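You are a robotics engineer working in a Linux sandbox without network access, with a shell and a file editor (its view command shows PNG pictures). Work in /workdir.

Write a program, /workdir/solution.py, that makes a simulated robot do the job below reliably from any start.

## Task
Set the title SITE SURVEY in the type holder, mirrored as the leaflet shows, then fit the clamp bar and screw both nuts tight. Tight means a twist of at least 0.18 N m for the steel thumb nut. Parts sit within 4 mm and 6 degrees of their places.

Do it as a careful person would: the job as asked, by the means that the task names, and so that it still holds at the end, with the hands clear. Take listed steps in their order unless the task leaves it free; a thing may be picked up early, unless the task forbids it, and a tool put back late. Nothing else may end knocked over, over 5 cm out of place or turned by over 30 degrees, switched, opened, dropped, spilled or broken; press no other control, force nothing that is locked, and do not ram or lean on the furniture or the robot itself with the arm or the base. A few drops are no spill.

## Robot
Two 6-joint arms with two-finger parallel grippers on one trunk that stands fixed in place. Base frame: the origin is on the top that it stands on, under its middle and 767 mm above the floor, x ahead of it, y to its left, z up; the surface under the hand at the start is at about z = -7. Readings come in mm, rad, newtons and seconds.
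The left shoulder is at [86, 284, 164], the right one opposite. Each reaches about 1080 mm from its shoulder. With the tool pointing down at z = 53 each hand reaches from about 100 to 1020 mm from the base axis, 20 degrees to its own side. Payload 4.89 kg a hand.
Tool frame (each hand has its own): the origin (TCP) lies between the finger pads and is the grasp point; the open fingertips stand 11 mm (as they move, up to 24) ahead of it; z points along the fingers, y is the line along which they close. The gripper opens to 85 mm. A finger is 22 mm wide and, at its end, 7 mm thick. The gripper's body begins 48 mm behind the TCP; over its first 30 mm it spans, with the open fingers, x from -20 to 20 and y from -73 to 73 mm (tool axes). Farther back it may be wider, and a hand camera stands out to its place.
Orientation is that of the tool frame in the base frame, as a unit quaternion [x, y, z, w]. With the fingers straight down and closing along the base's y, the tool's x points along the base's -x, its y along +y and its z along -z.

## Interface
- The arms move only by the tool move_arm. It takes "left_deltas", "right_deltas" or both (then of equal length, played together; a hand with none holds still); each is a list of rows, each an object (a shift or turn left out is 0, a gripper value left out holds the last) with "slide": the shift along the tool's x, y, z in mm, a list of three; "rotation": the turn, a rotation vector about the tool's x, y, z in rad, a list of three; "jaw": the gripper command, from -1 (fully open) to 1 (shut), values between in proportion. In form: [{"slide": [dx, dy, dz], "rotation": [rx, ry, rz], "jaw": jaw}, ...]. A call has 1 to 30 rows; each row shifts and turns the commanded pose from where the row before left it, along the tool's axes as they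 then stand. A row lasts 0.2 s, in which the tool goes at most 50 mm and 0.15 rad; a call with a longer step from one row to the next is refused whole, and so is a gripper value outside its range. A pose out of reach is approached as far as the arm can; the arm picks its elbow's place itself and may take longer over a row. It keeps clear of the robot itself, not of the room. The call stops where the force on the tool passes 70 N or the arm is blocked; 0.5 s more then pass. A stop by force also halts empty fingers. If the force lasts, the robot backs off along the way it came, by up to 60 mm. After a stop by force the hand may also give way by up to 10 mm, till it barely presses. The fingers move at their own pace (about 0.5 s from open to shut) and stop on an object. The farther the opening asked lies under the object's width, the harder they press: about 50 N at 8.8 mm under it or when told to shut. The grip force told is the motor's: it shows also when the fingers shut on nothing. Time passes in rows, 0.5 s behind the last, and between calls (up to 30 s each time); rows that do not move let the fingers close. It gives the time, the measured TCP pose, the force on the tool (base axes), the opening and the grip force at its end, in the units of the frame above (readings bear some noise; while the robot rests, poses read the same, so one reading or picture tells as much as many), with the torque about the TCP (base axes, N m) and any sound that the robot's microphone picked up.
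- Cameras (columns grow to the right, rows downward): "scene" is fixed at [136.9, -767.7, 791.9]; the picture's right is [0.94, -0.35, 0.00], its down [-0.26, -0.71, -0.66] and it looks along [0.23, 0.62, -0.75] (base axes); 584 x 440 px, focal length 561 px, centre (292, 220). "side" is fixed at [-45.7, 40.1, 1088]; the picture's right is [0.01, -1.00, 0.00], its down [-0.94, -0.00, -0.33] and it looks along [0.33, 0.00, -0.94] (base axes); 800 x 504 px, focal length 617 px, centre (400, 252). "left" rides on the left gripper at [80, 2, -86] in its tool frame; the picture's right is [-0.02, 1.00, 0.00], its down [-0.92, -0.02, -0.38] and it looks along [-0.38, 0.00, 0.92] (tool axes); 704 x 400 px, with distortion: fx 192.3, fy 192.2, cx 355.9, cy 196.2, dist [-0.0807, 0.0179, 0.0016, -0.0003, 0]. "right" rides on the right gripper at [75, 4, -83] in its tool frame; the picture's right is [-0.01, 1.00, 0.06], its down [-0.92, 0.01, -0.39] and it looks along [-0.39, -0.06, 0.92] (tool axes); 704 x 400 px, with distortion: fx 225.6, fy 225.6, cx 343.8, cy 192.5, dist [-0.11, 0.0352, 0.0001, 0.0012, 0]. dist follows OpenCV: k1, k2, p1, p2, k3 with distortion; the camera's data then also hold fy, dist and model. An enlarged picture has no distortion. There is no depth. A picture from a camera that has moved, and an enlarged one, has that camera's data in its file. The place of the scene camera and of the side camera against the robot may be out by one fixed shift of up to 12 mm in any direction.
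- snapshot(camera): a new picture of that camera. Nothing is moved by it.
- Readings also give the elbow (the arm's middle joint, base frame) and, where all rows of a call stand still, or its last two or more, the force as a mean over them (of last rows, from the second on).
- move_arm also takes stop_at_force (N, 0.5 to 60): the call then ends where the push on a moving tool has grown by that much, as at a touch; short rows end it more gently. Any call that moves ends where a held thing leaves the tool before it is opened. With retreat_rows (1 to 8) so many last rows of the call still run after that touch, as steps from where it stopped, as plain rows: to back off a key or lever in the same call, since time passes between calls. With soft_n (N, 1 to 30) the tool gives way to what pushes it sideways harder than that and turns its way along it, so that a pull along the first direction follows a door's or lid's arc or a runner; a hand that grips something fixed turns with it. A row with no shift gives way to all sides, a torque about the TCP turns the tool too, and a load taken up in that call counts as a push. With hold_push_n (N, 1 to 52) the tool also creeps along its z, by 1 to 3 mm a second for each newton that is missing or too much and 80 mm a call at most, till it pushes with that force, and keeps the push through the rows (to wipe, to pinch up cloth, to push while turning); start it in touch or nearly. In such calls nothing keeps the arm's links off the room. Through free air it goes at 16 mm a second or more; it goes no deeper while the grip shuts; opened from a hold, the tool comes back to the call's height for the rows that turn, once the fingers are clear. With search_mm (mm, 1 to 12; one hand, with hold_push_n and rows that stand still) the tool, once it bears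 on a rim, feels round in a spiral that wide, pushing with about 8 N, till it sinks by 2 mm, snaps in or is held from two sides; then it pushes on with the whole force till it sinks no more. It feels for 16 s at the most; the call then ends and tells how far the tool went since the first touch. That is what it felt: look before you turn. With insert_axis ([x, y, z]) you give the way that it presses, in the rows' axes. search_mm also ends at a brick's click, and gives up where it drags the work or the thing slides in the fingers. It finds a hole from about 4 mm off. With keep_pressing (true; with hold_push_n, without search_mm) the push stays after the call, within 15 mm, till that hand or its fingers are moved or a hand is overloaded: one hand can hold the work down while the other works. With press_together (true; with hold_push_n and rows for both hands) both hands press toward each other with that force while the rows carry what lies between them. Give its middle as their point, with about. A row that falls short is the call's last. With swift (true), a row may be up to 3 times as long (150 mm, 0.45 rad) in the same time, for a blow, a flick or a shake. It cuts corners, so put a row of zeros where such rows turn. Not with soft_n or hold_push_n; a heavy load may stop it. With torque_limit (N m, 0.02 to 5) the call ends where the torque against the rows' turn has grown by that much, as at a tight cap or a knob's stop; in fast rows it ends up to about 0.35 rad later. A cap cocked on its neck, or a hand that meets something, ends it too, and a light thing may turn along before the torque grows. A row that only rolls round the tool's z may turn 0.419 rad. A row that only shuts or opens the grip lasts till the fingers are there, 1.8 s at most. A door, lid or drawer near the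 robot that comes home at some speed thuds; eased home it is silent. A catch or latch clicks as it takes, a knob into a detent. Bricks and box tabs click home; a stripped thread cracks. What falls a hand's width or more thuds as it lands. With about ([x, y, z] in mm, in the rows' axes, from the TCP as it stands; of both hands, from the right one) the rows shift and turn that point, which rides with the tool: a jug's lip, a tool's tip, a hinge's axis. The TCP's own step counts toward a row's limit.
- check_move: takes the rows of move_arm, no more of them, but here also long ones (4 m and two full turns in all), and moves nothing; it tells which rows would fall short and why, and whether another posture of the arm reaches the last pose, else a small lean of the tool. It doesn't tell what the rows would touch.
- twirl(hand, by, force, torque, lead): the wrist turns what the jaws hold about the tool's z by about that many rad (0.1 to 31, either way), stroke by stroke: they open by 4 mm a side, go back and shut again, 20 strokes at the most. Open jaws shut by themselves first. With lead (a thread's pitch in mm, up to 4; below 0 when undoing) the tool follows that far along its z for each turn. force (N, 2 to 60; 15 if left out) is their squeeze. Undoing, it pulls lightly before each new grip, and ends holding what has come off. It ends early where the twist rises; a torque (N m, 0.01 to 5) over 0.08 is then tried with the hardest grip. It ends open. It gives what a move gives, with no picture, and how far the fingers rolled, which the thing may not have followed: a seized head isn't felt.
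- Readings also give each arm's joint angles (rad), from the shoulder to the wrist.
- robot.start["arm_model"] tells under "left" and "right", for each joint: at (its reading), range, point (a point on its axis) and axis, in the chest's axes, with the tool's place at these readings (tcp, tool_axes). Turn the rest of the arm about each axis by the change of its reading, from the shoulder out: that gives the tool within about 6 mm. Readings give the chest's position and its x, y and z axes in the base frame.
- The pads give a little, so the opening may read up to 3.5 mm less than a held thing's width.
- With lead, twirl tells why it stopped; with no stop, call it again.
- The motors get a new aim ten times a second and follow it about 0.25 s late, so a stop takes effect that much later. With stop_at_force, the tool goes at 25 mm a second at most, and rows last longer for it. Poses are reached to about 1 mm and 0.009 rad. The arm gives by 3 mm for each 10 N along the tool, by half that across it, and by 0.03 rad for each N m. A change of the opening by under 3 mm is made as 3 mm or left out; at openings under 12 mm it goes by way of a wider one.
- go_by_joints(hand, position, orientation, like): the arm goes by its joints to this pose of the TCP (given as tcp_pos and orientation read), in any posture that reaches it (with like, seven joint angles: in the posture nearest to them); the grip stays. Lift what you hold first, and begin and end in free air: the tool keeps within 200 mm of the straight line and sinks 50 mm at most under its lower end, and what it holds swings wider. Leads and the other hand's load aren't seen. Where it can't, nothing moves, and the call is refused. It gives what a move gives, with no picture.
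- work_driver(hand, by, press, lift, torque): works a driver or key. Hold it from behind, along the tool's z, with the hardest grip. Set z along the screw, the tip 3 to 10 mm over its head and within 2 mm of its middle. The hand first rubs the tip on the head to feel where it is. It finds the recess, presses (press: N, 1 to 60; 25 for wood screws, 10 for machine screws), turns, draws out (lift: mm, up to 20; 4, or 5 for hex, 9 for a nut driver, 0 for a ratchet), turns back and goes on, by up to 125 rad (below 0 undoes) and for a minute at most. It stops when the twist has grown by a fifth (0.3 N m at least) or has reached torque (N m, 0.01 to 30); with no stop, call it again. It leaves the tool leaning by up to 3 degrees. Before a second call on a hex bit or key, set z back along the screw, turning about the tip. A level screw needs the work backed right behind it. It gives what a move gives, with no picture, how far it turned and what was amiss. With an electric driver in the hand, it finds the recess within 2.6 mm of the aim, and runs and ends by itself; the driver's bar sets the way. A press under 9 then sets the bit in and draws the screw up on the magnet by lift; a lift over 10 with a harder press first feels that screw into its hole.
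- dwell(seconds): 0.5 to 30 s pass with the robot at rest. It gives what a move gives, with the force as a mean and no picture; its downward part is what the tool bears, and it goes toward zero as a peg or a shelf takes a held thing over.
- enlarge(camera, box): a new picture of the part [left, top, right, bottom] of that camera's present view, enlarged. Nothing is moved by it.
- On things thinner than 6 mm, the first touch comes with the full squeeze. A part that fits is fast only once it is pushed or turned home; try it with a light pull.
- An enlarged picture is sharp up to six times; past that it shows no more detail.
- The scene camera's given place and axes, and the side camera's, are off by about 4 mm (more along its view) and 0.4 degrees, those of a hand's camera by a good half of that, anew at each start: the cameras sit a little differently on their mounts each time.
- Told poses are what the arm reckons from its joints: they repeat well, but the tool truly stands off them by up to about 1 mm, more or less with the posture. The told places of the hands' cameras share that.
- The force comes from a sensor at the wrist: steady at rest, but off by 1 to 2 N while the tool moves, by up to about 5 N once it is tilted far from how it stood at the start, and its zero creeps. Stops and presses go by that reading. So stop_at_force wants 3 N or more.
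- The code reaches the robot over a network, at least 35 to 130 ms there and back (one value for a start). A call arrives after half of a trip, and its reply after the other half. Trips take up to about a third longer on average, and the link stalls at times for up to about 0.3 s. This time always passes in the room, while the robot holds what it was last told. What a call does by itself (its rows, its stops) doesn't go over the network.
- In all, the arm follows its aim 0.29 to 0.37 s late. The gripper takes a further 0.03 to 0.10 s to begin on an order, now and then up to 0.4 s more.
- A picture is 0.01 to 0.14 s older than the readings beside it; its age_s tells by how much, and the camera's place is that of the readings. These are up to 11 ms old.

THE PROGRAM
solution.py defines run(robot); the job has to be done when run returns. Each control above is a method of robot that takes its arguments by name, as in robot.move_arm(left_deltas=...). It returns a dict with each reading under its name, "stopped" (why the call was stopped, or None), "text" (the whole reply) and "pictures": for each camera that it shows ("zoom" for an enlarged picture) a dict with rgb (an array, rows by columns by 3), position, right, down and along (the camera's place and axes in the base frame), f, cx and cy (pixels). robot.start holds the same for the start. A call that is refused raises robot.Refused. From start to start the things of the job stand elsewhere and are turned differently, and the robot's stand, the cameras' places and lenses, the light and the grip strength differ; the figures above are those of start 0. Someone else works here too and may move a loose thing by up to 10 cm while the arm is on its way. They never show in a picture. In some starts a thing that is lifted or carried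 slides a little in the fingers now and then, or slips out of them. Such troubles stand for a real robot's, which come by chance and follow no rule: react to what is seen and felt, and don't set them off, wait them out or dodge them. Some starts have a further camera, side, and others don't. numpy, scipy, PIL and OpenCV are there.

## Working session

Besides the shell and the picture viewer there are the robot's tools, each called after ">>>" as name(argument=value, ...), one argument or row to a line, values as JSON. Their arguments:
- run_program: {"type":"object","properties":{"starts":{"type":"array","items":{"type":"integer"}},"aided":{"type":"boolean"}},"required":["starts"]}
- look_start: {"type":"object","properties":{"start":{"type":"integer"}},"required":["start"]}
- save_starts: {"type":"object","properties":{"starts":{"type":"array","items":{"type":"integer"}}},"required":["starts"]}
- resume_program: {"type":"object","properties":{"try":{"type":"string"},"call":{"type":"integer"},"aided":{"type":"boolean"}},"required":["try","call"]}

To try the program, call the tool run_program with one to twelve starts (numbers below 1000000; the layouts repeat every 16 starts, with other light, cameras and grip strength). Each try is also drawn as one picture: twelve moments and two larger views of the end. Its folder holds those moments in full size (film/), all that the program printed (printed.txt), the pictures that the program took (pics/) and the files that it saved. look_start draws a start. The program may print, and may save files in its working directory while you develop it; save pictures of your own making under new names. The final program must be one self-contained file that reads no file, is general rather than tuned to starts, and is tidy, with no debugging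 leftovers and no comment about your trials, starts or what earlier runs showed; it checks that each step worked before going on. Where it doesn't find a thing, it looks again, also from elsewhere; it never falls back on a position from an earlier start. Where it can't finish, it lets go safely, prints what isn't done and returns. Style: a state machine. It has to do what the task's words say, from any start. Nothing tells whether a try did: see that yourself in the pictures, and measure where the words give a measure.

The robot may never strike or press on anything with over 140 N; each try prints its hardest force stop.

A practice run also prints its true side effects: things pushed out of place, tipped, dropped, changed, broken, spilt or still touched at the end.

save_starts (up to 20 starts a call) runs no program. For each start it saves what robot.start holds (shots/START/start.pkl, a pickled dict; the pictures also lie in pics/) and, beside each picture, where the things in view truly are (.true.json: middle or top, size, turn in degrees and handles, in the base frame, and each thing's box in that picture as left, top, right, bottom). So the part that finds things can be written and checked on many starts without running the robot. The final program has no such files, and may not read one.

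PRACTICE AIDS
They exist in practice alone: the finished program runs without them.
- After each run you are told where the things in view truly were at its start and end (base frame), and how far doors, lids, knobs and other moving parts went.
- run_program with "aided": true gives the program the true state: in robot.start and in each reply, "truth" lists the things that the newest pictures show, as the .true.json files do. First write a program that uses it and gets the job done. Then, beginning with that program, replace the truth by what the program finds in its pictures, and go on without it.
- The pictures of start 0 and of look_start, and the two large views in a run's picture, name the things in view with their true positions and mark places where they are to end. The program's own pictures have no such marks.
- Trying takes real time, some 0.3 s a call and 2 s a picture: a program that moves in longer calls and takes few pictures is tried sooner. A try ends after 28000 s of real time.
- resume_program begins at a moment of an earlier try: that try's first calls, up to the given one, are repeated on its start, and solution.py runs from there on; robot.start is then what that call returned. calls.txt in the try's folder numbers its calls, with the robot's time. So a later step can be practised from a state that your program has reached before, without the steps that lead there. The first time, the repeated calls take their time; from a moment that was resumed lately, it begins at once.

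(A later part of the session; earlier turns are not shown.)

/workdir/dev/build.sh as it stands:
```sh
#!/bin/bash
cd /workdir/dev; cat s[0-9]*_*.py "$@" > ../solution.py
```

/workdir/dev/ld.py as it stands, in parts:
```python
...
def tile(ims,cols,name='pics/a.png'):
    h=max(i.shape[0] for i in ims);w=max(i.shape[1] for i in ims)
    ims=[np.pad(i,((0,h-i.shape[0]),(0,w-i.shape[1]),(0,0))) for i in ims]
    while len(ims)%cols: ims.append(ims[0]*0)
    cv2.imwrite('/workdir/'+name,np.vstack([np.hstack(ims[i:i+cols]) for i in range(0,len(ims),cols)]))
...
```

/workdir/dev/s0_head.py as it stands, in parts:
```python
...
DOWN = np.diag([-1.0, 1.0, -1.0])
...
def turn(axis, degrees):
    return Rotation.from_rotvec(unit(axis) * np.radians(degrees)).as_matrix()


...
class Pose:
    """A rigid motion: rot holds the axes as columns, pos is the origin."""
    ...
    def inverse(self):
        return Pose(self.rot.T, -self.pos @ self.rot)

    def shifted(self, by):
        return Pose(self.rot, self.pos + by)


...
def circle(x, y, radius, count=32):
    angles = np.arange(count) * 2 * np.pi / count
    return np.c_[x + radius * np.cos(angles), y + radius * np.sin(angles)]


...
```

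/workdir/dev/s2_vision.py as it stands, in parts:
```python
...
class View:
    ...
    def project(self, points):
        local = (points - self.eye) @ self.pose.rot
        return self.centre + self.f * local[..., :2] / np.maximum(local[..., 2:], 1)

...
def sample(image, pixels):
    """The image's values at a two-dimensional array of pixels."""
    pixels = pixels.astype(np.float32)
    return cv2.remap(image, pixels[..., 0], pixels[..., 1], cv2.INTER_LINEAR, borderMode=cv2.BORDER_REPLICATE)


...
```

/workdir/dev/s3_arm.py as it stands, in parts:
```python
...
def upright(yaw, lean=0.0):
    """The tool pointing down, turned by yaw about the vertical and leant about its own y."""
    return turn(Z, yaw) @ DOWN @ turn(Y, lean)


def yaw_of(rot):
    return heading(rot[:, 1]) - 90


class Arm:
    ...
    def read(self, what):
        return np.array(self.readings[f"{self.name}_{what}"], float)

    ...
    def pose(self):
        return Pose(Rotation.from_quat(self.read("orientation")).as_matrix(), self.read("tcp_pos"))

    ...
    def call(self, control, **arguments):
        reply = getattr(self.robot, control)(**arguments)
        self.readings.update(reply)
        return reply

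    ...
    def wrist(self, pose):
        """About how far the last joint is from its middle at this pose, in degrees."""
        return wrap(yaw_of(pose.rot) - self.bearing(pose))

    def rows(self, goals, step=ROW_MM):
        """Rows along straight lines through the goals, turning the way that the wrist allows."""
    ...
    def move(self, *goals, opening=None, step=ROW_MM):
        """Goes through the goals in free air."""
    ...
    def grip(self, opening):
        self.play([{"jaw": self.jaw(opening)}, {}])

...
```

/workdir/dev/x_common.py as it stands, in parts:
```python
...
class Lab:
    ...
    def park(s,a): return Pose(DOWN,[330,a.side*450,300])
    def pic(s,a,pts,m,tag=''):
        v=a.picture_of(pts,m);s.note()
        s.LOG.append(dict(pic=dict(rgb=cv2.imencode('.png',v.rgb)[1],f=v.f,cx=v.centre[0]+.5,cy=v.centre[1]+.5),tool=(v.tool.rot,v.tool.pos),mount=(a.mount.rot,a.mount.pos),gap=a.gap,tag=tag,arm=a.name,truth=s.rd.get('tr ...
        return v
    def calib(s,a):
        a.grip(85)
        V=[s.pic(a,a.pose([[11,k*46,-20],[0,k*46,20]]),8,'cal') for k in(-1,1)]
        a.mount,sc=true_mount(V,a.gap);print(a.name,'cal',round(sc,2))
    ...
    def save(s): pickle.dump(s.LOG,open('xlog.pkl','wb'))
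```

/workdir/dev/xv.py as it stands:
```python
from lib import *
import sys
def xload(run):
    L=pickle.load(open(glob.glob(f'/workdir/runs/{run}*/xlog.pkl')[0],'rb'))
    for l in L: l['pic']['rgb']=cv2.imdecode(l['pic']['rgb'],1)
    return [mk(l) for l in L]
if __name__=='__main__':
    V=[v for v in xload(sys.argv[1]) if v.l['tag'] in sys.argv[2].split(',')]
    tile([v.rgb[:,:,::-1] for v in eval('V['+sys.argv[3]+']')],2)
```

>>> run_program(
  starts=[0],
  aided=true,
)

```text
start 0: the program ran to its end; ended at 216 s after 79 calls; force stops 0; side effects: none; picture: runs/011_start0/film.png
truly, at the start (base frame, mm): type holder middle [351.0, -40.0, 7.0], turned 1.0 degrees; brass letter s middle [211.0, 250.0, 4.0], turned 68.0 degrees; brass letter i middle [301.0, -372.0, 10.0], turned 57.0 degrees; brass letter t middle [410.0, 184.0, 11.0], turned -3.0 degrees; brass letter e middle [227.0, 121.0, 4.0], turned 14.0 degrees; brass space middle [402.0, -296.0, 9.0], turned 56.0 degrees; brass letter s middle [414.0, 262.0, 11.0], turned 35.0 degrees; brass letter u middle [391.0, 289.0, 11.0], turned 8.0 degrees; brass letter r middle [364.0, -480.0, 4.0], turned -12.0 degrees; brass letter v middle [222.0, 313.0, 4.0], turned 40.0 degrees; brass letter e middle [187.0, -419.0, 10.0], turned -156.0 degrees; brass letter y middle [373.0, 75.0, 4.0], turned 2.0 degrees; clamp bar middle [218.0, -205.0, 6.0], turned -24.0 degrees; steel thumb nut middle [351.0, -326.0, 4.0], turned 63.0 degrees; steel thumb nut middle [210.0, -321.0, 4.0], turned 116.0 degrees; type leaflet middle [628.0, -186.0, 120.0], turned -93.0 degrees
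truly, at the end (base frame, mm): type holder middle [352.0, -31.0, 7.0], turned -3.0 degrees; brass letter s middle [211.0, 250.0, 4.0], turned 68.0 degrees; brass letter i middle [301.0, -372.0, 10.0], turned 57.0 degrees; brass letter t middle [410.0, 184.0, 11.0], turned -3.0 degrees; brass letter e middle [227.0, 121.0, 4.0], turned 14.0 degrees; brass space middle [402.0, -296.0, 9.0], turned 56.0 degrees; brass letter s middle [414.0, 262.0, 11.0], turned 35.0 degrees; brass letter u middle [391.0, 289.0, 11.0], turned 8.0 degrees; brass letter r middle [364.0, -480.0, 4.0], turned -12.0 degrees; brass letter v middle [222.0, 313.0, 4.0], turned 40.0 degrees; brass letter e middle [187.0, -419.0, 10.0], turned -156.0 degrees; brass letter y middle [373.0, 75.0, 4.0], turned 2.0 degrees; clamp bar middle [351.0, -45.0, 16.0], turned -3.0 degrees; steel thumb nut middle [459.0, -51.0, 20.0], turned 174.0 degrees; steel thumb nut middle [210.0, -321.0, 4.0], turned 116.0 degrees; type leaflet middle [628.0, -186.0, 120.0], turned -93.0 degrees
9105858170606372
 land [ 0.58  0.77  0.45  0.14 -0.1  -0.04]
 gap 12.4 [ 0.2 -0.3  0.6]
weight [-0.6  0.3 -0.6]
 in hand [-0.87 -0.05  0.32  0.44 -0.07  0.03] 0.99
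 holder moved [-0.31  0.13  0.47  0.   -0.    0.08] 0.81
    over [-0.29  0.09 16.95  0.06 -0.02 -0.04] [ 0.09 -0.2   0.1 ] [-0.   -0.07  0.03]
    down [-0.44 -0.05 14.65 -0.02  0.06 -0.04] [ 1.08 -0.63 -0.7 ] [0.06 0.07 0.02]
    down [-0.44 -0.16 13.15 -0.02  0.06 -0.04] [ 0.99 -0.33 -0.3 ] [0.01 0.07 0.01]
    down [-0.38  0.09 11.55  0.06 -0.02 -0.04] [ 0.29 -0.31 -0.2 ] [-0.01 -0.03  0.01]
    down [-0.18  0.08  9.55  0.06 -0.02 -0.04] [ 0.3  -0.11 -0.6 ] [-0.02 -0.03  0.  ]
    down [-0.08 -0.03  6.95  0.06 -0.02 -0.04] [ 0.37 -1.21  0.1 ] [ 0.14 -0.02  0.  ]
    down [-0.23 -0.08  5.15 -0.02  0.06 -0.04] [ 0.06 -1.5   0.  ] [ 0.15 -0.07  0.  ]
    down [-0.23 -0.18  3.25 -0.02  0.06 -0.04] [ 0.58 -0.61  0.6 ] [0.05 0.02 0.03]
    down [-0.12  0.01  0.65 -0.02  0.06 -0.04] [ 0.58 -0.81  0.5 ] [0.1  0.02 0.02]
    down [-0.02  0.    0.06  0.14 -0.11 -0.04] [-0.35 -1.68  4.8 ] [ 0.18 -0.    0.01]
 holder moved [ 0.29 -0.78  0.52  0.   -0.   -0.1 ] 0.67
nut [ 351.02 -326.56   -0.36    0.     -0.     -0.  ] 0.9215686274509803
 held [  0.18   0.31  27.46   0.36 180.    -0.54] 22.9
 in hand [  0.69   0.03  27.46   0.36 179.89  -0.98] 0.8356164383561644
 stud moved [0.   0.14 0.  ] 0.6715328467153284
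    over [ 0.23  0.24  2.64  0.17 -0.11  0.  ] [0. 0. 0.] [0.02 0.08 0.02]
    down [ 0.03  0.3   1.64  0.28 -0.11  0.  ] [-0.8   0.02 -0.8 ] [ 0.03 -0.01  0.03]
    down [ 0.03  0.4   0.44  0.28 -0.11  0.  ] [-0.8   0.12 -0.9 ] [ 0.02 -0.01  0.03]
    down [-0.13  0.04 -1.16  0.17  0.   -0.  ] [-1.31 -0.27 -0.9 ] [0.01 0.02 0.01]
    down [-0.07  0.1  -1.16  0.28 -0.11  0.  ] [-1.42 -0.46  2.7 ] [0.   0.06 0.02]
    down [-0.07  0.1  -1.16  0.28 -0.11  0.  ] [-2.13 -0.74  5.2 ] [-0.02  0.09  0.01]
   > fingers rolled: 17.802 | strokes: 7
    twirl [   0.42    0.84   -3.06   -0.29   -0.31 -120.02] [-0.89  0.22 -0.6 ] [-0.02 -0.03  0.01]
34.7 126.7
   > fingers rolled: 17.977 | strokes: 8 | stopped: the twist at the wrist rose to the torque asked for
    twirl [ -0.85   0.93  -5.65   1.3    0.37 -17.38] [-0.41 -0.29 -0.3 ] [0.07 0.04 0.01]
34.0 203.0
   > fingers rolled: 0.0 | strokes: 2 | stopped: the twist at the wrist rose to the torque asked for
    twirl [ -1.24   0.68  -5.54   1.29   0.59 -19.36] [-0.6   0.22  0.5 ] [0. 0. 0.]
34.0 214.1
 holder moved [ 0.95  3.85 -0.01  0.    0.   -1.47] 0.26
```

```bash
cd /workdir/dev
python xv.py 011 held,set,site -10:; sed -n 62,80p ../runs/011_start0/calls.txt
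```

```text
62 58.6 s enlarge
63 58.7 s enlarge
64 59.9 s move_arm
65 60.8 s move_arm
66 61.7 s move_arm
67 62.6 s move_arm
68 63.5 s move_arm
69 64.4 s move_arm
70 126.7 s twirl
71 126.8 s enlarge
72 203.0 s twirl
73 203.1 s enlarge
74 214.1 s twirl
75 214.1 s enlarge
76 215.2 s move_arm
77 215.3 s enlarge
78 215.4 s enlarge
79 215.5 s enlarge
```

View /workdir/pics/a.png

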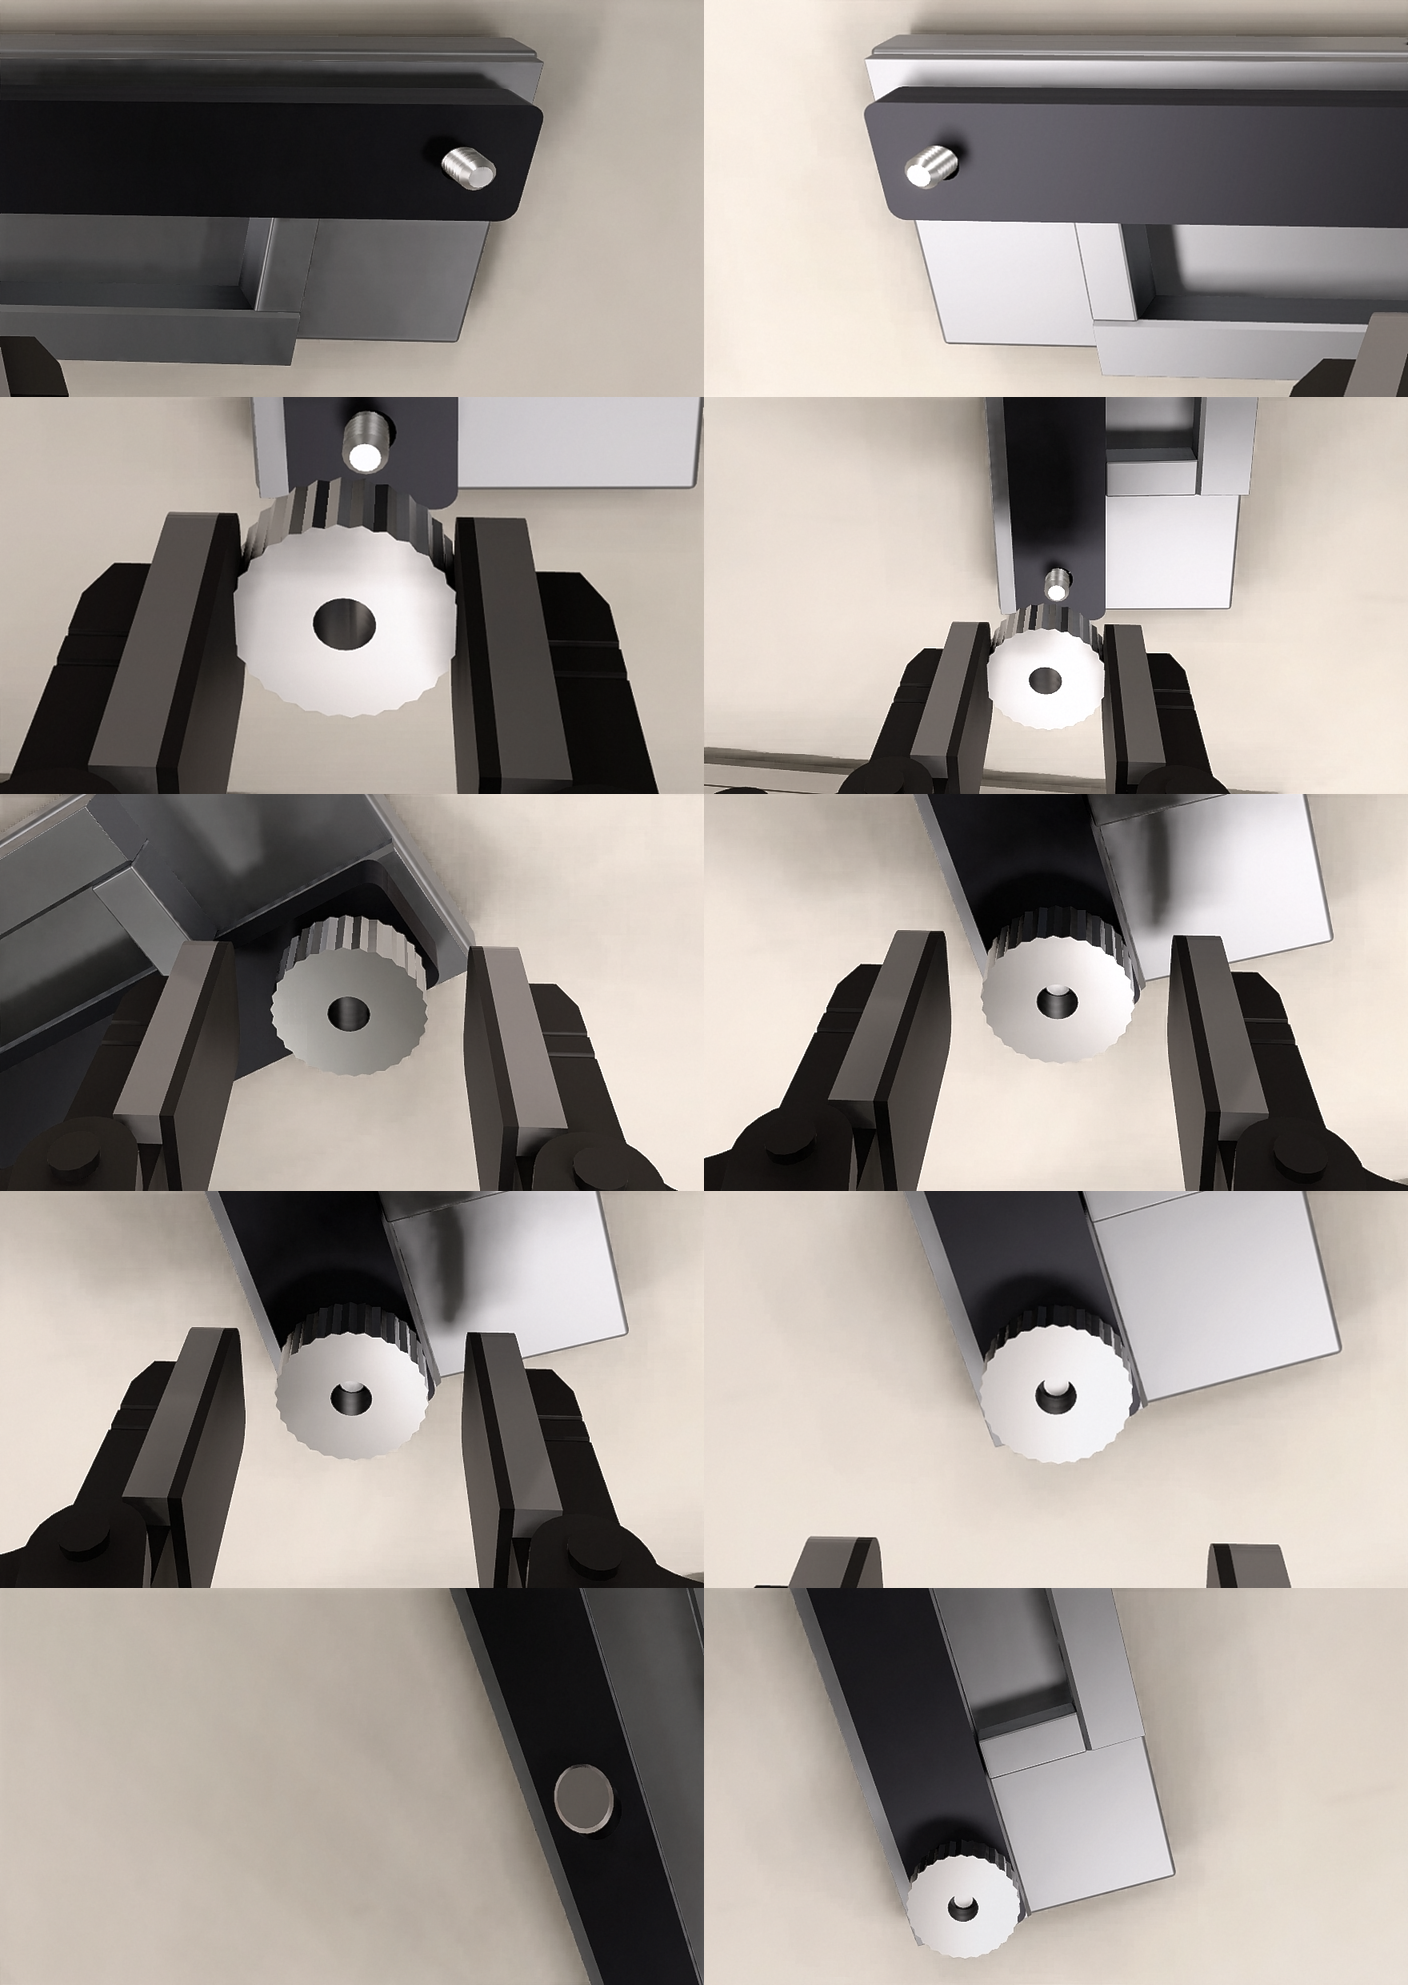

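```bash
cd /workdir/dev
cat > x3.py <<'E'
def run(robot):
    L=Lab(robot)
    for a in L.A.values(): a.move(Pose(DOWN,[*a.pose.pos[:2],360]),L.park(a).shifted(60*Z),L.park(a))
    l,r=L.A['left'],L.A['right']
    l.move(Pose(upright(0),[380,130,110]))
    R=upright(90,60);g=Pose(R,np.array([340,-220,200])-R@r.mount.pos)
    R=upright(-90)@turn(X,0)@turn(Y,0)
    for R in(turn(X,65)@upright(90),turn(X,75)@upright(0),turn(X,60)@upright(0)):
        g=Pose(R,np.array([400,-120,200])-R@r.mount.pos)
        t=robot.check_move(right_deltas=r.rows([g]))['text'];print(t)
        if 'short' not in t or 'no row' in t: break
    r.move(g);P=[]
    for yaw,gap in((0,30),(90,30),(-90,85),(-90,12)):
        l.move(Pose(upright(yaw),[420,170,110]),opening=gap);l.grip(gap)
        L.pic(r,l.pose([[0,0,30],[0,0,-170]]),30,'hand');L.LOG[-1]['other']=(l.pose.rot,l.pose.pos,l.gap,l.mount.rot,l.mount.pos)
    r.move(L.park(r));L.save()
    for yaw,by in((75,7),(30,2),(-60,5)):
        l.move(Pose(upright(yaw),[380,130,110]));j=l.read('joint angles')[-1];l.call('twirl',hand='left',by=by,lead=1,torque=.28)
        print(yaw,by,yaw_of(l.pose.rot),j,l.read('joint angles')[-1],l.wrist(l.pose),[x for x in L.rd['text'].split('\n') if x.startswith(('fing','stro','stop'))])
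E
./build.sh x_common.py x3.py
```

```text
(no output)
```

>>> run_program(
  starts=[0],
  aided=true,
)

```text
start 0: the program ran to its end; ended at 51 s after 24 calls; force stops 0; side effects: none; picture: runs/012_start0/film.png
truly, at the start (base frame, mm): type holder middle [351.0, -40.0, 7.0], turned 1.0 degrees; brass letter s middle [211.0, 250.0, 4.0], turned 68.0 degrees; brass letter i middle [301.0, -372.0, 10.0], turned 57.0 degrees; brass letter t middle [410.0, 184.0, 11.0], turned -3.0 degrees; brass letter e middle [227.0, 121.0, 4.0], turned 14.0 degrees; brass space middle [402.0, -296.0, 9.0], turned 56.0 degrees; brass letter s middle [414.0, 262.0, 11.0], turned 35.0 degrees; brass letter u middle [391.0, 289.0, 11.0], turned 8.0 degrees; brass letter r middle [364.0, -480.0, 4.0], turned -12.0 degrees; brass letter v middle [222.0, 313.0, 4.0], turned 40.0 degrees; brass letter e middle [187.0, -419.0, 10.0], turned -156.0 degrees; brass letter y middle [373.0, 75.0, 4.0], turned 2.0 degrees; clamp bar middle [218.0, -205.0, 6.0], turned -24.0 degrees; steel thumb nut middle [351.0, -326.0, 4.0], turned 63.0 degrees; steel thumb nut middle [210.0, -321.0, 4.0], turned 116.0 degrees; type leaflet middle [628.0, -186.0, 120.0], turned -93.0 degrees
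truly, at the end (base frame, mm): type holder middle [351.0, -40.0, 7.0], turned 1.0 degrees; brass letter s middle [211.0, 250.0, 4.0], turned 68.0 degrees; brass letter i middle [301.0, -372.0, 10.0], turned 57.0 degrees; brass letter t middle [410.0, 184.0, 11.0], turned -3.0 degrees; brass letter e middle [227.0, 121.0, 4.0], turned 14.0 degrees; brass space middle [402.0, -296.0, 9.0], turned 56.0 degrees; brass letter s middle [414.0, 262.0, 11.0], turned 35.0 degrees; brass letter u middle [391.0, 289.0, 11.0], turned 8.0 degrees; brass letter r middle [364.0, -480.0, 4.0], turned -12.0 degrees; brass letter v middle [222.0, 313.0, 4.0], turned 40.0 degrees; brass letter e middle [187.0, -419.0, 10.0], turned -156.0 degrees; brass letter y middle [373.0, 75.0, 4.0], turned 2.0 degrees; clamp bar middle [218.0, -205.0, 6.0], turned -24.0 degrees; steel thumb nut middle [351.0, -326.0, 4.0], turned 63.0 degrees; steel thumb nut middle [210.0, -321.0, 4.0], turned 116.0 degrees; brass letter o middle [443.0, 139.0, 11.0], turned -99.0 degrees
every row is in reach
75 7 74.8857025632918 1.731 1.73 99.24076565634516 ['fingers rolled: 0.0', 'strokes: 0', 'stopped: the jaws are shut, and hold nothing']
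30 2 30.017798696806466 0.942 0.946 54.161388567649794 ['fingers rolled: 0.0', 'strokes: 0', 'stopped: the jaws are shut, and hold nothing']
-60 5 -60.001505184191295 -0.63 -0.628 -35.94856629523855 ['fingers rolled: 0.0', 'strokes: 0', 'stopped: the jaws are shut, and hold nothing']
```

```bash
cd /workdir/dev && cat > t8.py <<'E'
from xv import *
ims=[]
for i,v in enumerate(xload('012')):
    R,p,gap,mr,mp=v.l['other'];T=Pose(R,p)
    u,w=np.meshgrid(np.arange(-110,130,1/3),np.arange(-190,40,1/3))
    P=np.dstack([u,u*0,w]) if i==0 else np.dstack([u*0,u,w])
    im=np.clip(sample((v.rgb/255.).astype(np.float32)**.5*255,v.project(T(P))),0,255).astype(np.uint8)[:,:,::-1].copy()
    for a in range(-100,130,20):
        cv2.putText(im,str(a),((a+110)*3-10,12),0,.4,(0,0,255))
        for b in range(-180,40,20): cv2.circle(im,((a+110)*3,(b+190)*3),1,(0,255,0),-1);cv2.putText(im,str(b),(0,(b+190)*3),0,.4,(0,0,255))
    print(T.inverse()(v.eye),gap,mp);ims.append(im)
tile(ims,2)
E
python t8.py
```

```text
[  20.5 -290.6  -88.9] 29.5 [ 81.    2.  -85.5]
[290.28  20.19 -89.82] 29.5 [ 81.    2.  -85.5]
[-290.17  -22.88  -88.26] 85.1 [ 81.    2.  -85.5]
[-291.23  -21.23  -88.16] 12.1 [ 81.    2.  -85.5]
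```

View /workdir/pics/a.png

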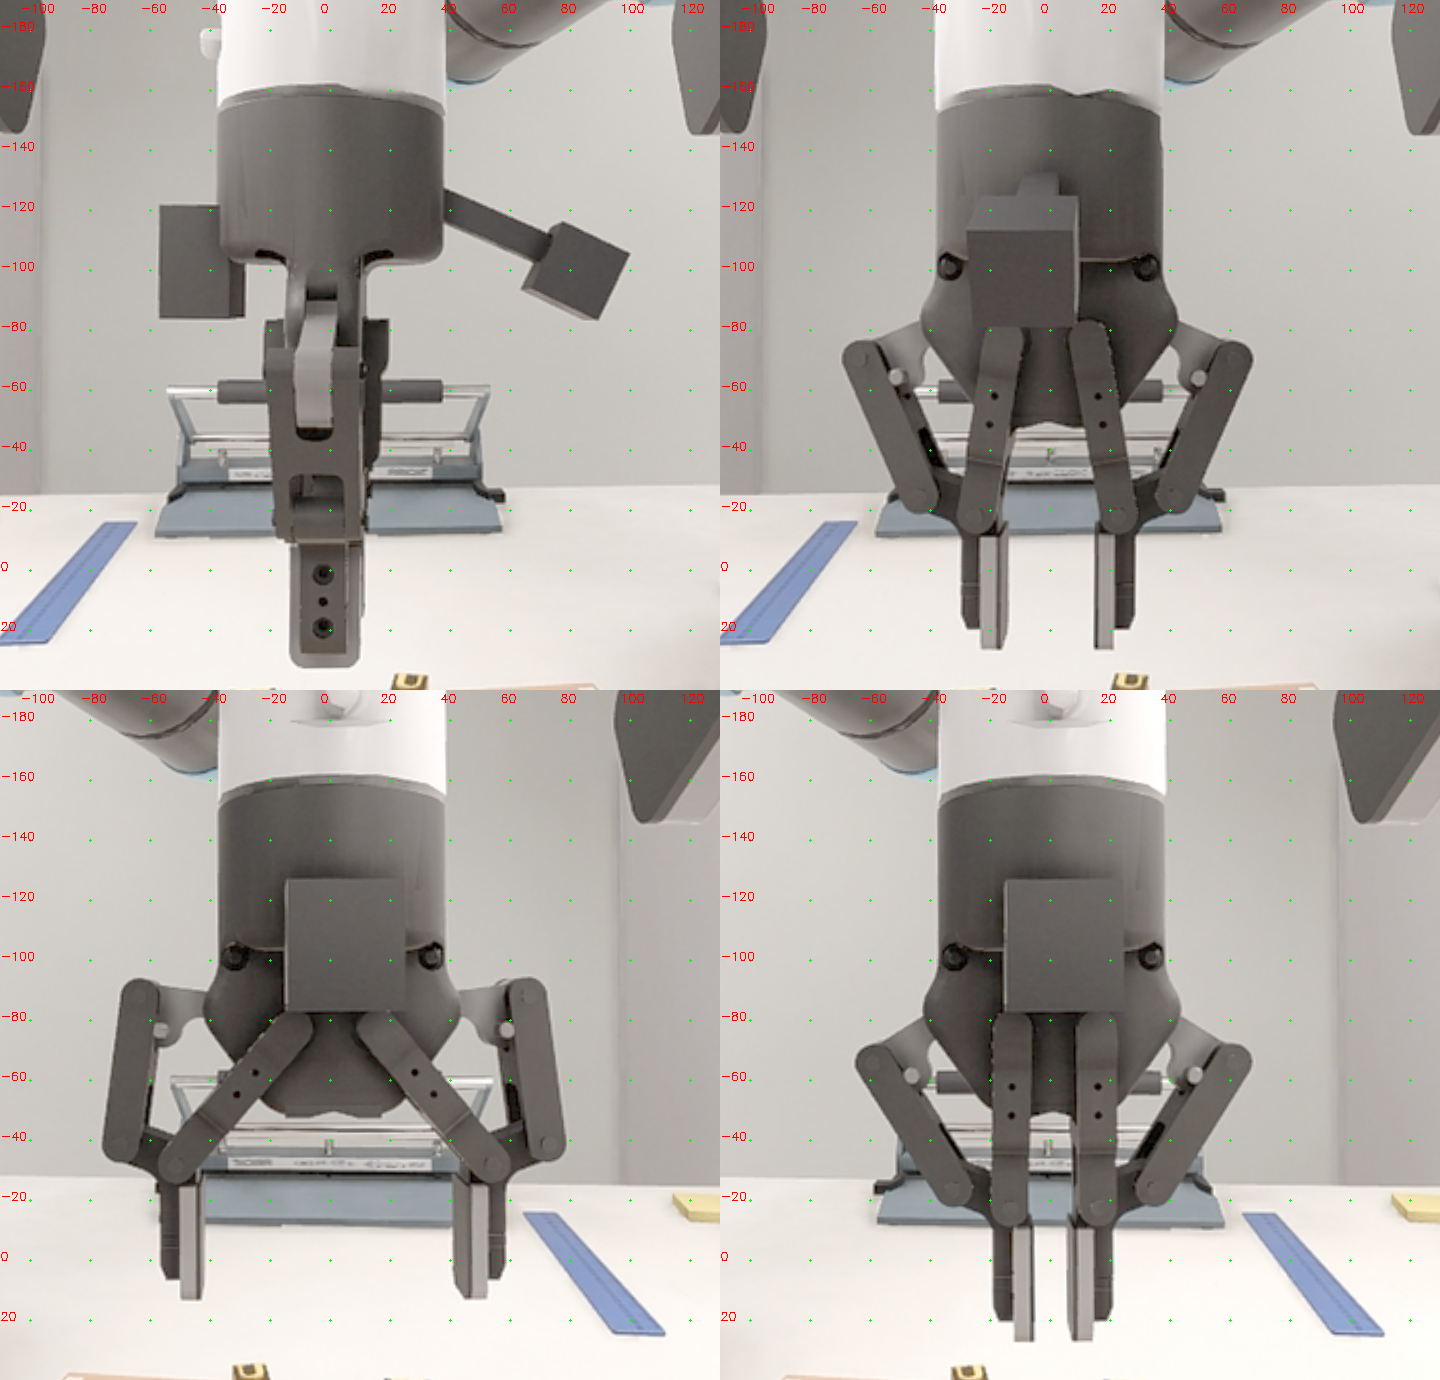

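```bash
cd /workdir/dev
cat > x4.py <<'E'
def run(robot):
    L=Lab(robot)
    for a in L.A.values(): a.move(Pose(DOWN,[*a.pose.pos[:2],360]),L.park(a).shifted(60*Z),L.park(a))
    for a in L.A.values():
        for y in range(510,-60,-90):
            R=upright(-90*a.side,12)
            a.move(Pose(R,np.array([380,a.side*y,330])-R@a.mount.pos))
            if y==510: L.calib(a)
            for xs in((90,400),(400,790)): L.pic(a,[[x,a.side*y+k*95,0] for x in xs for k in(-1,1)],0,'survey')
        a.move(L.park(a))
    L.save()
E
./build.sh x_common.py x4.py
```

```text
(no output)
```

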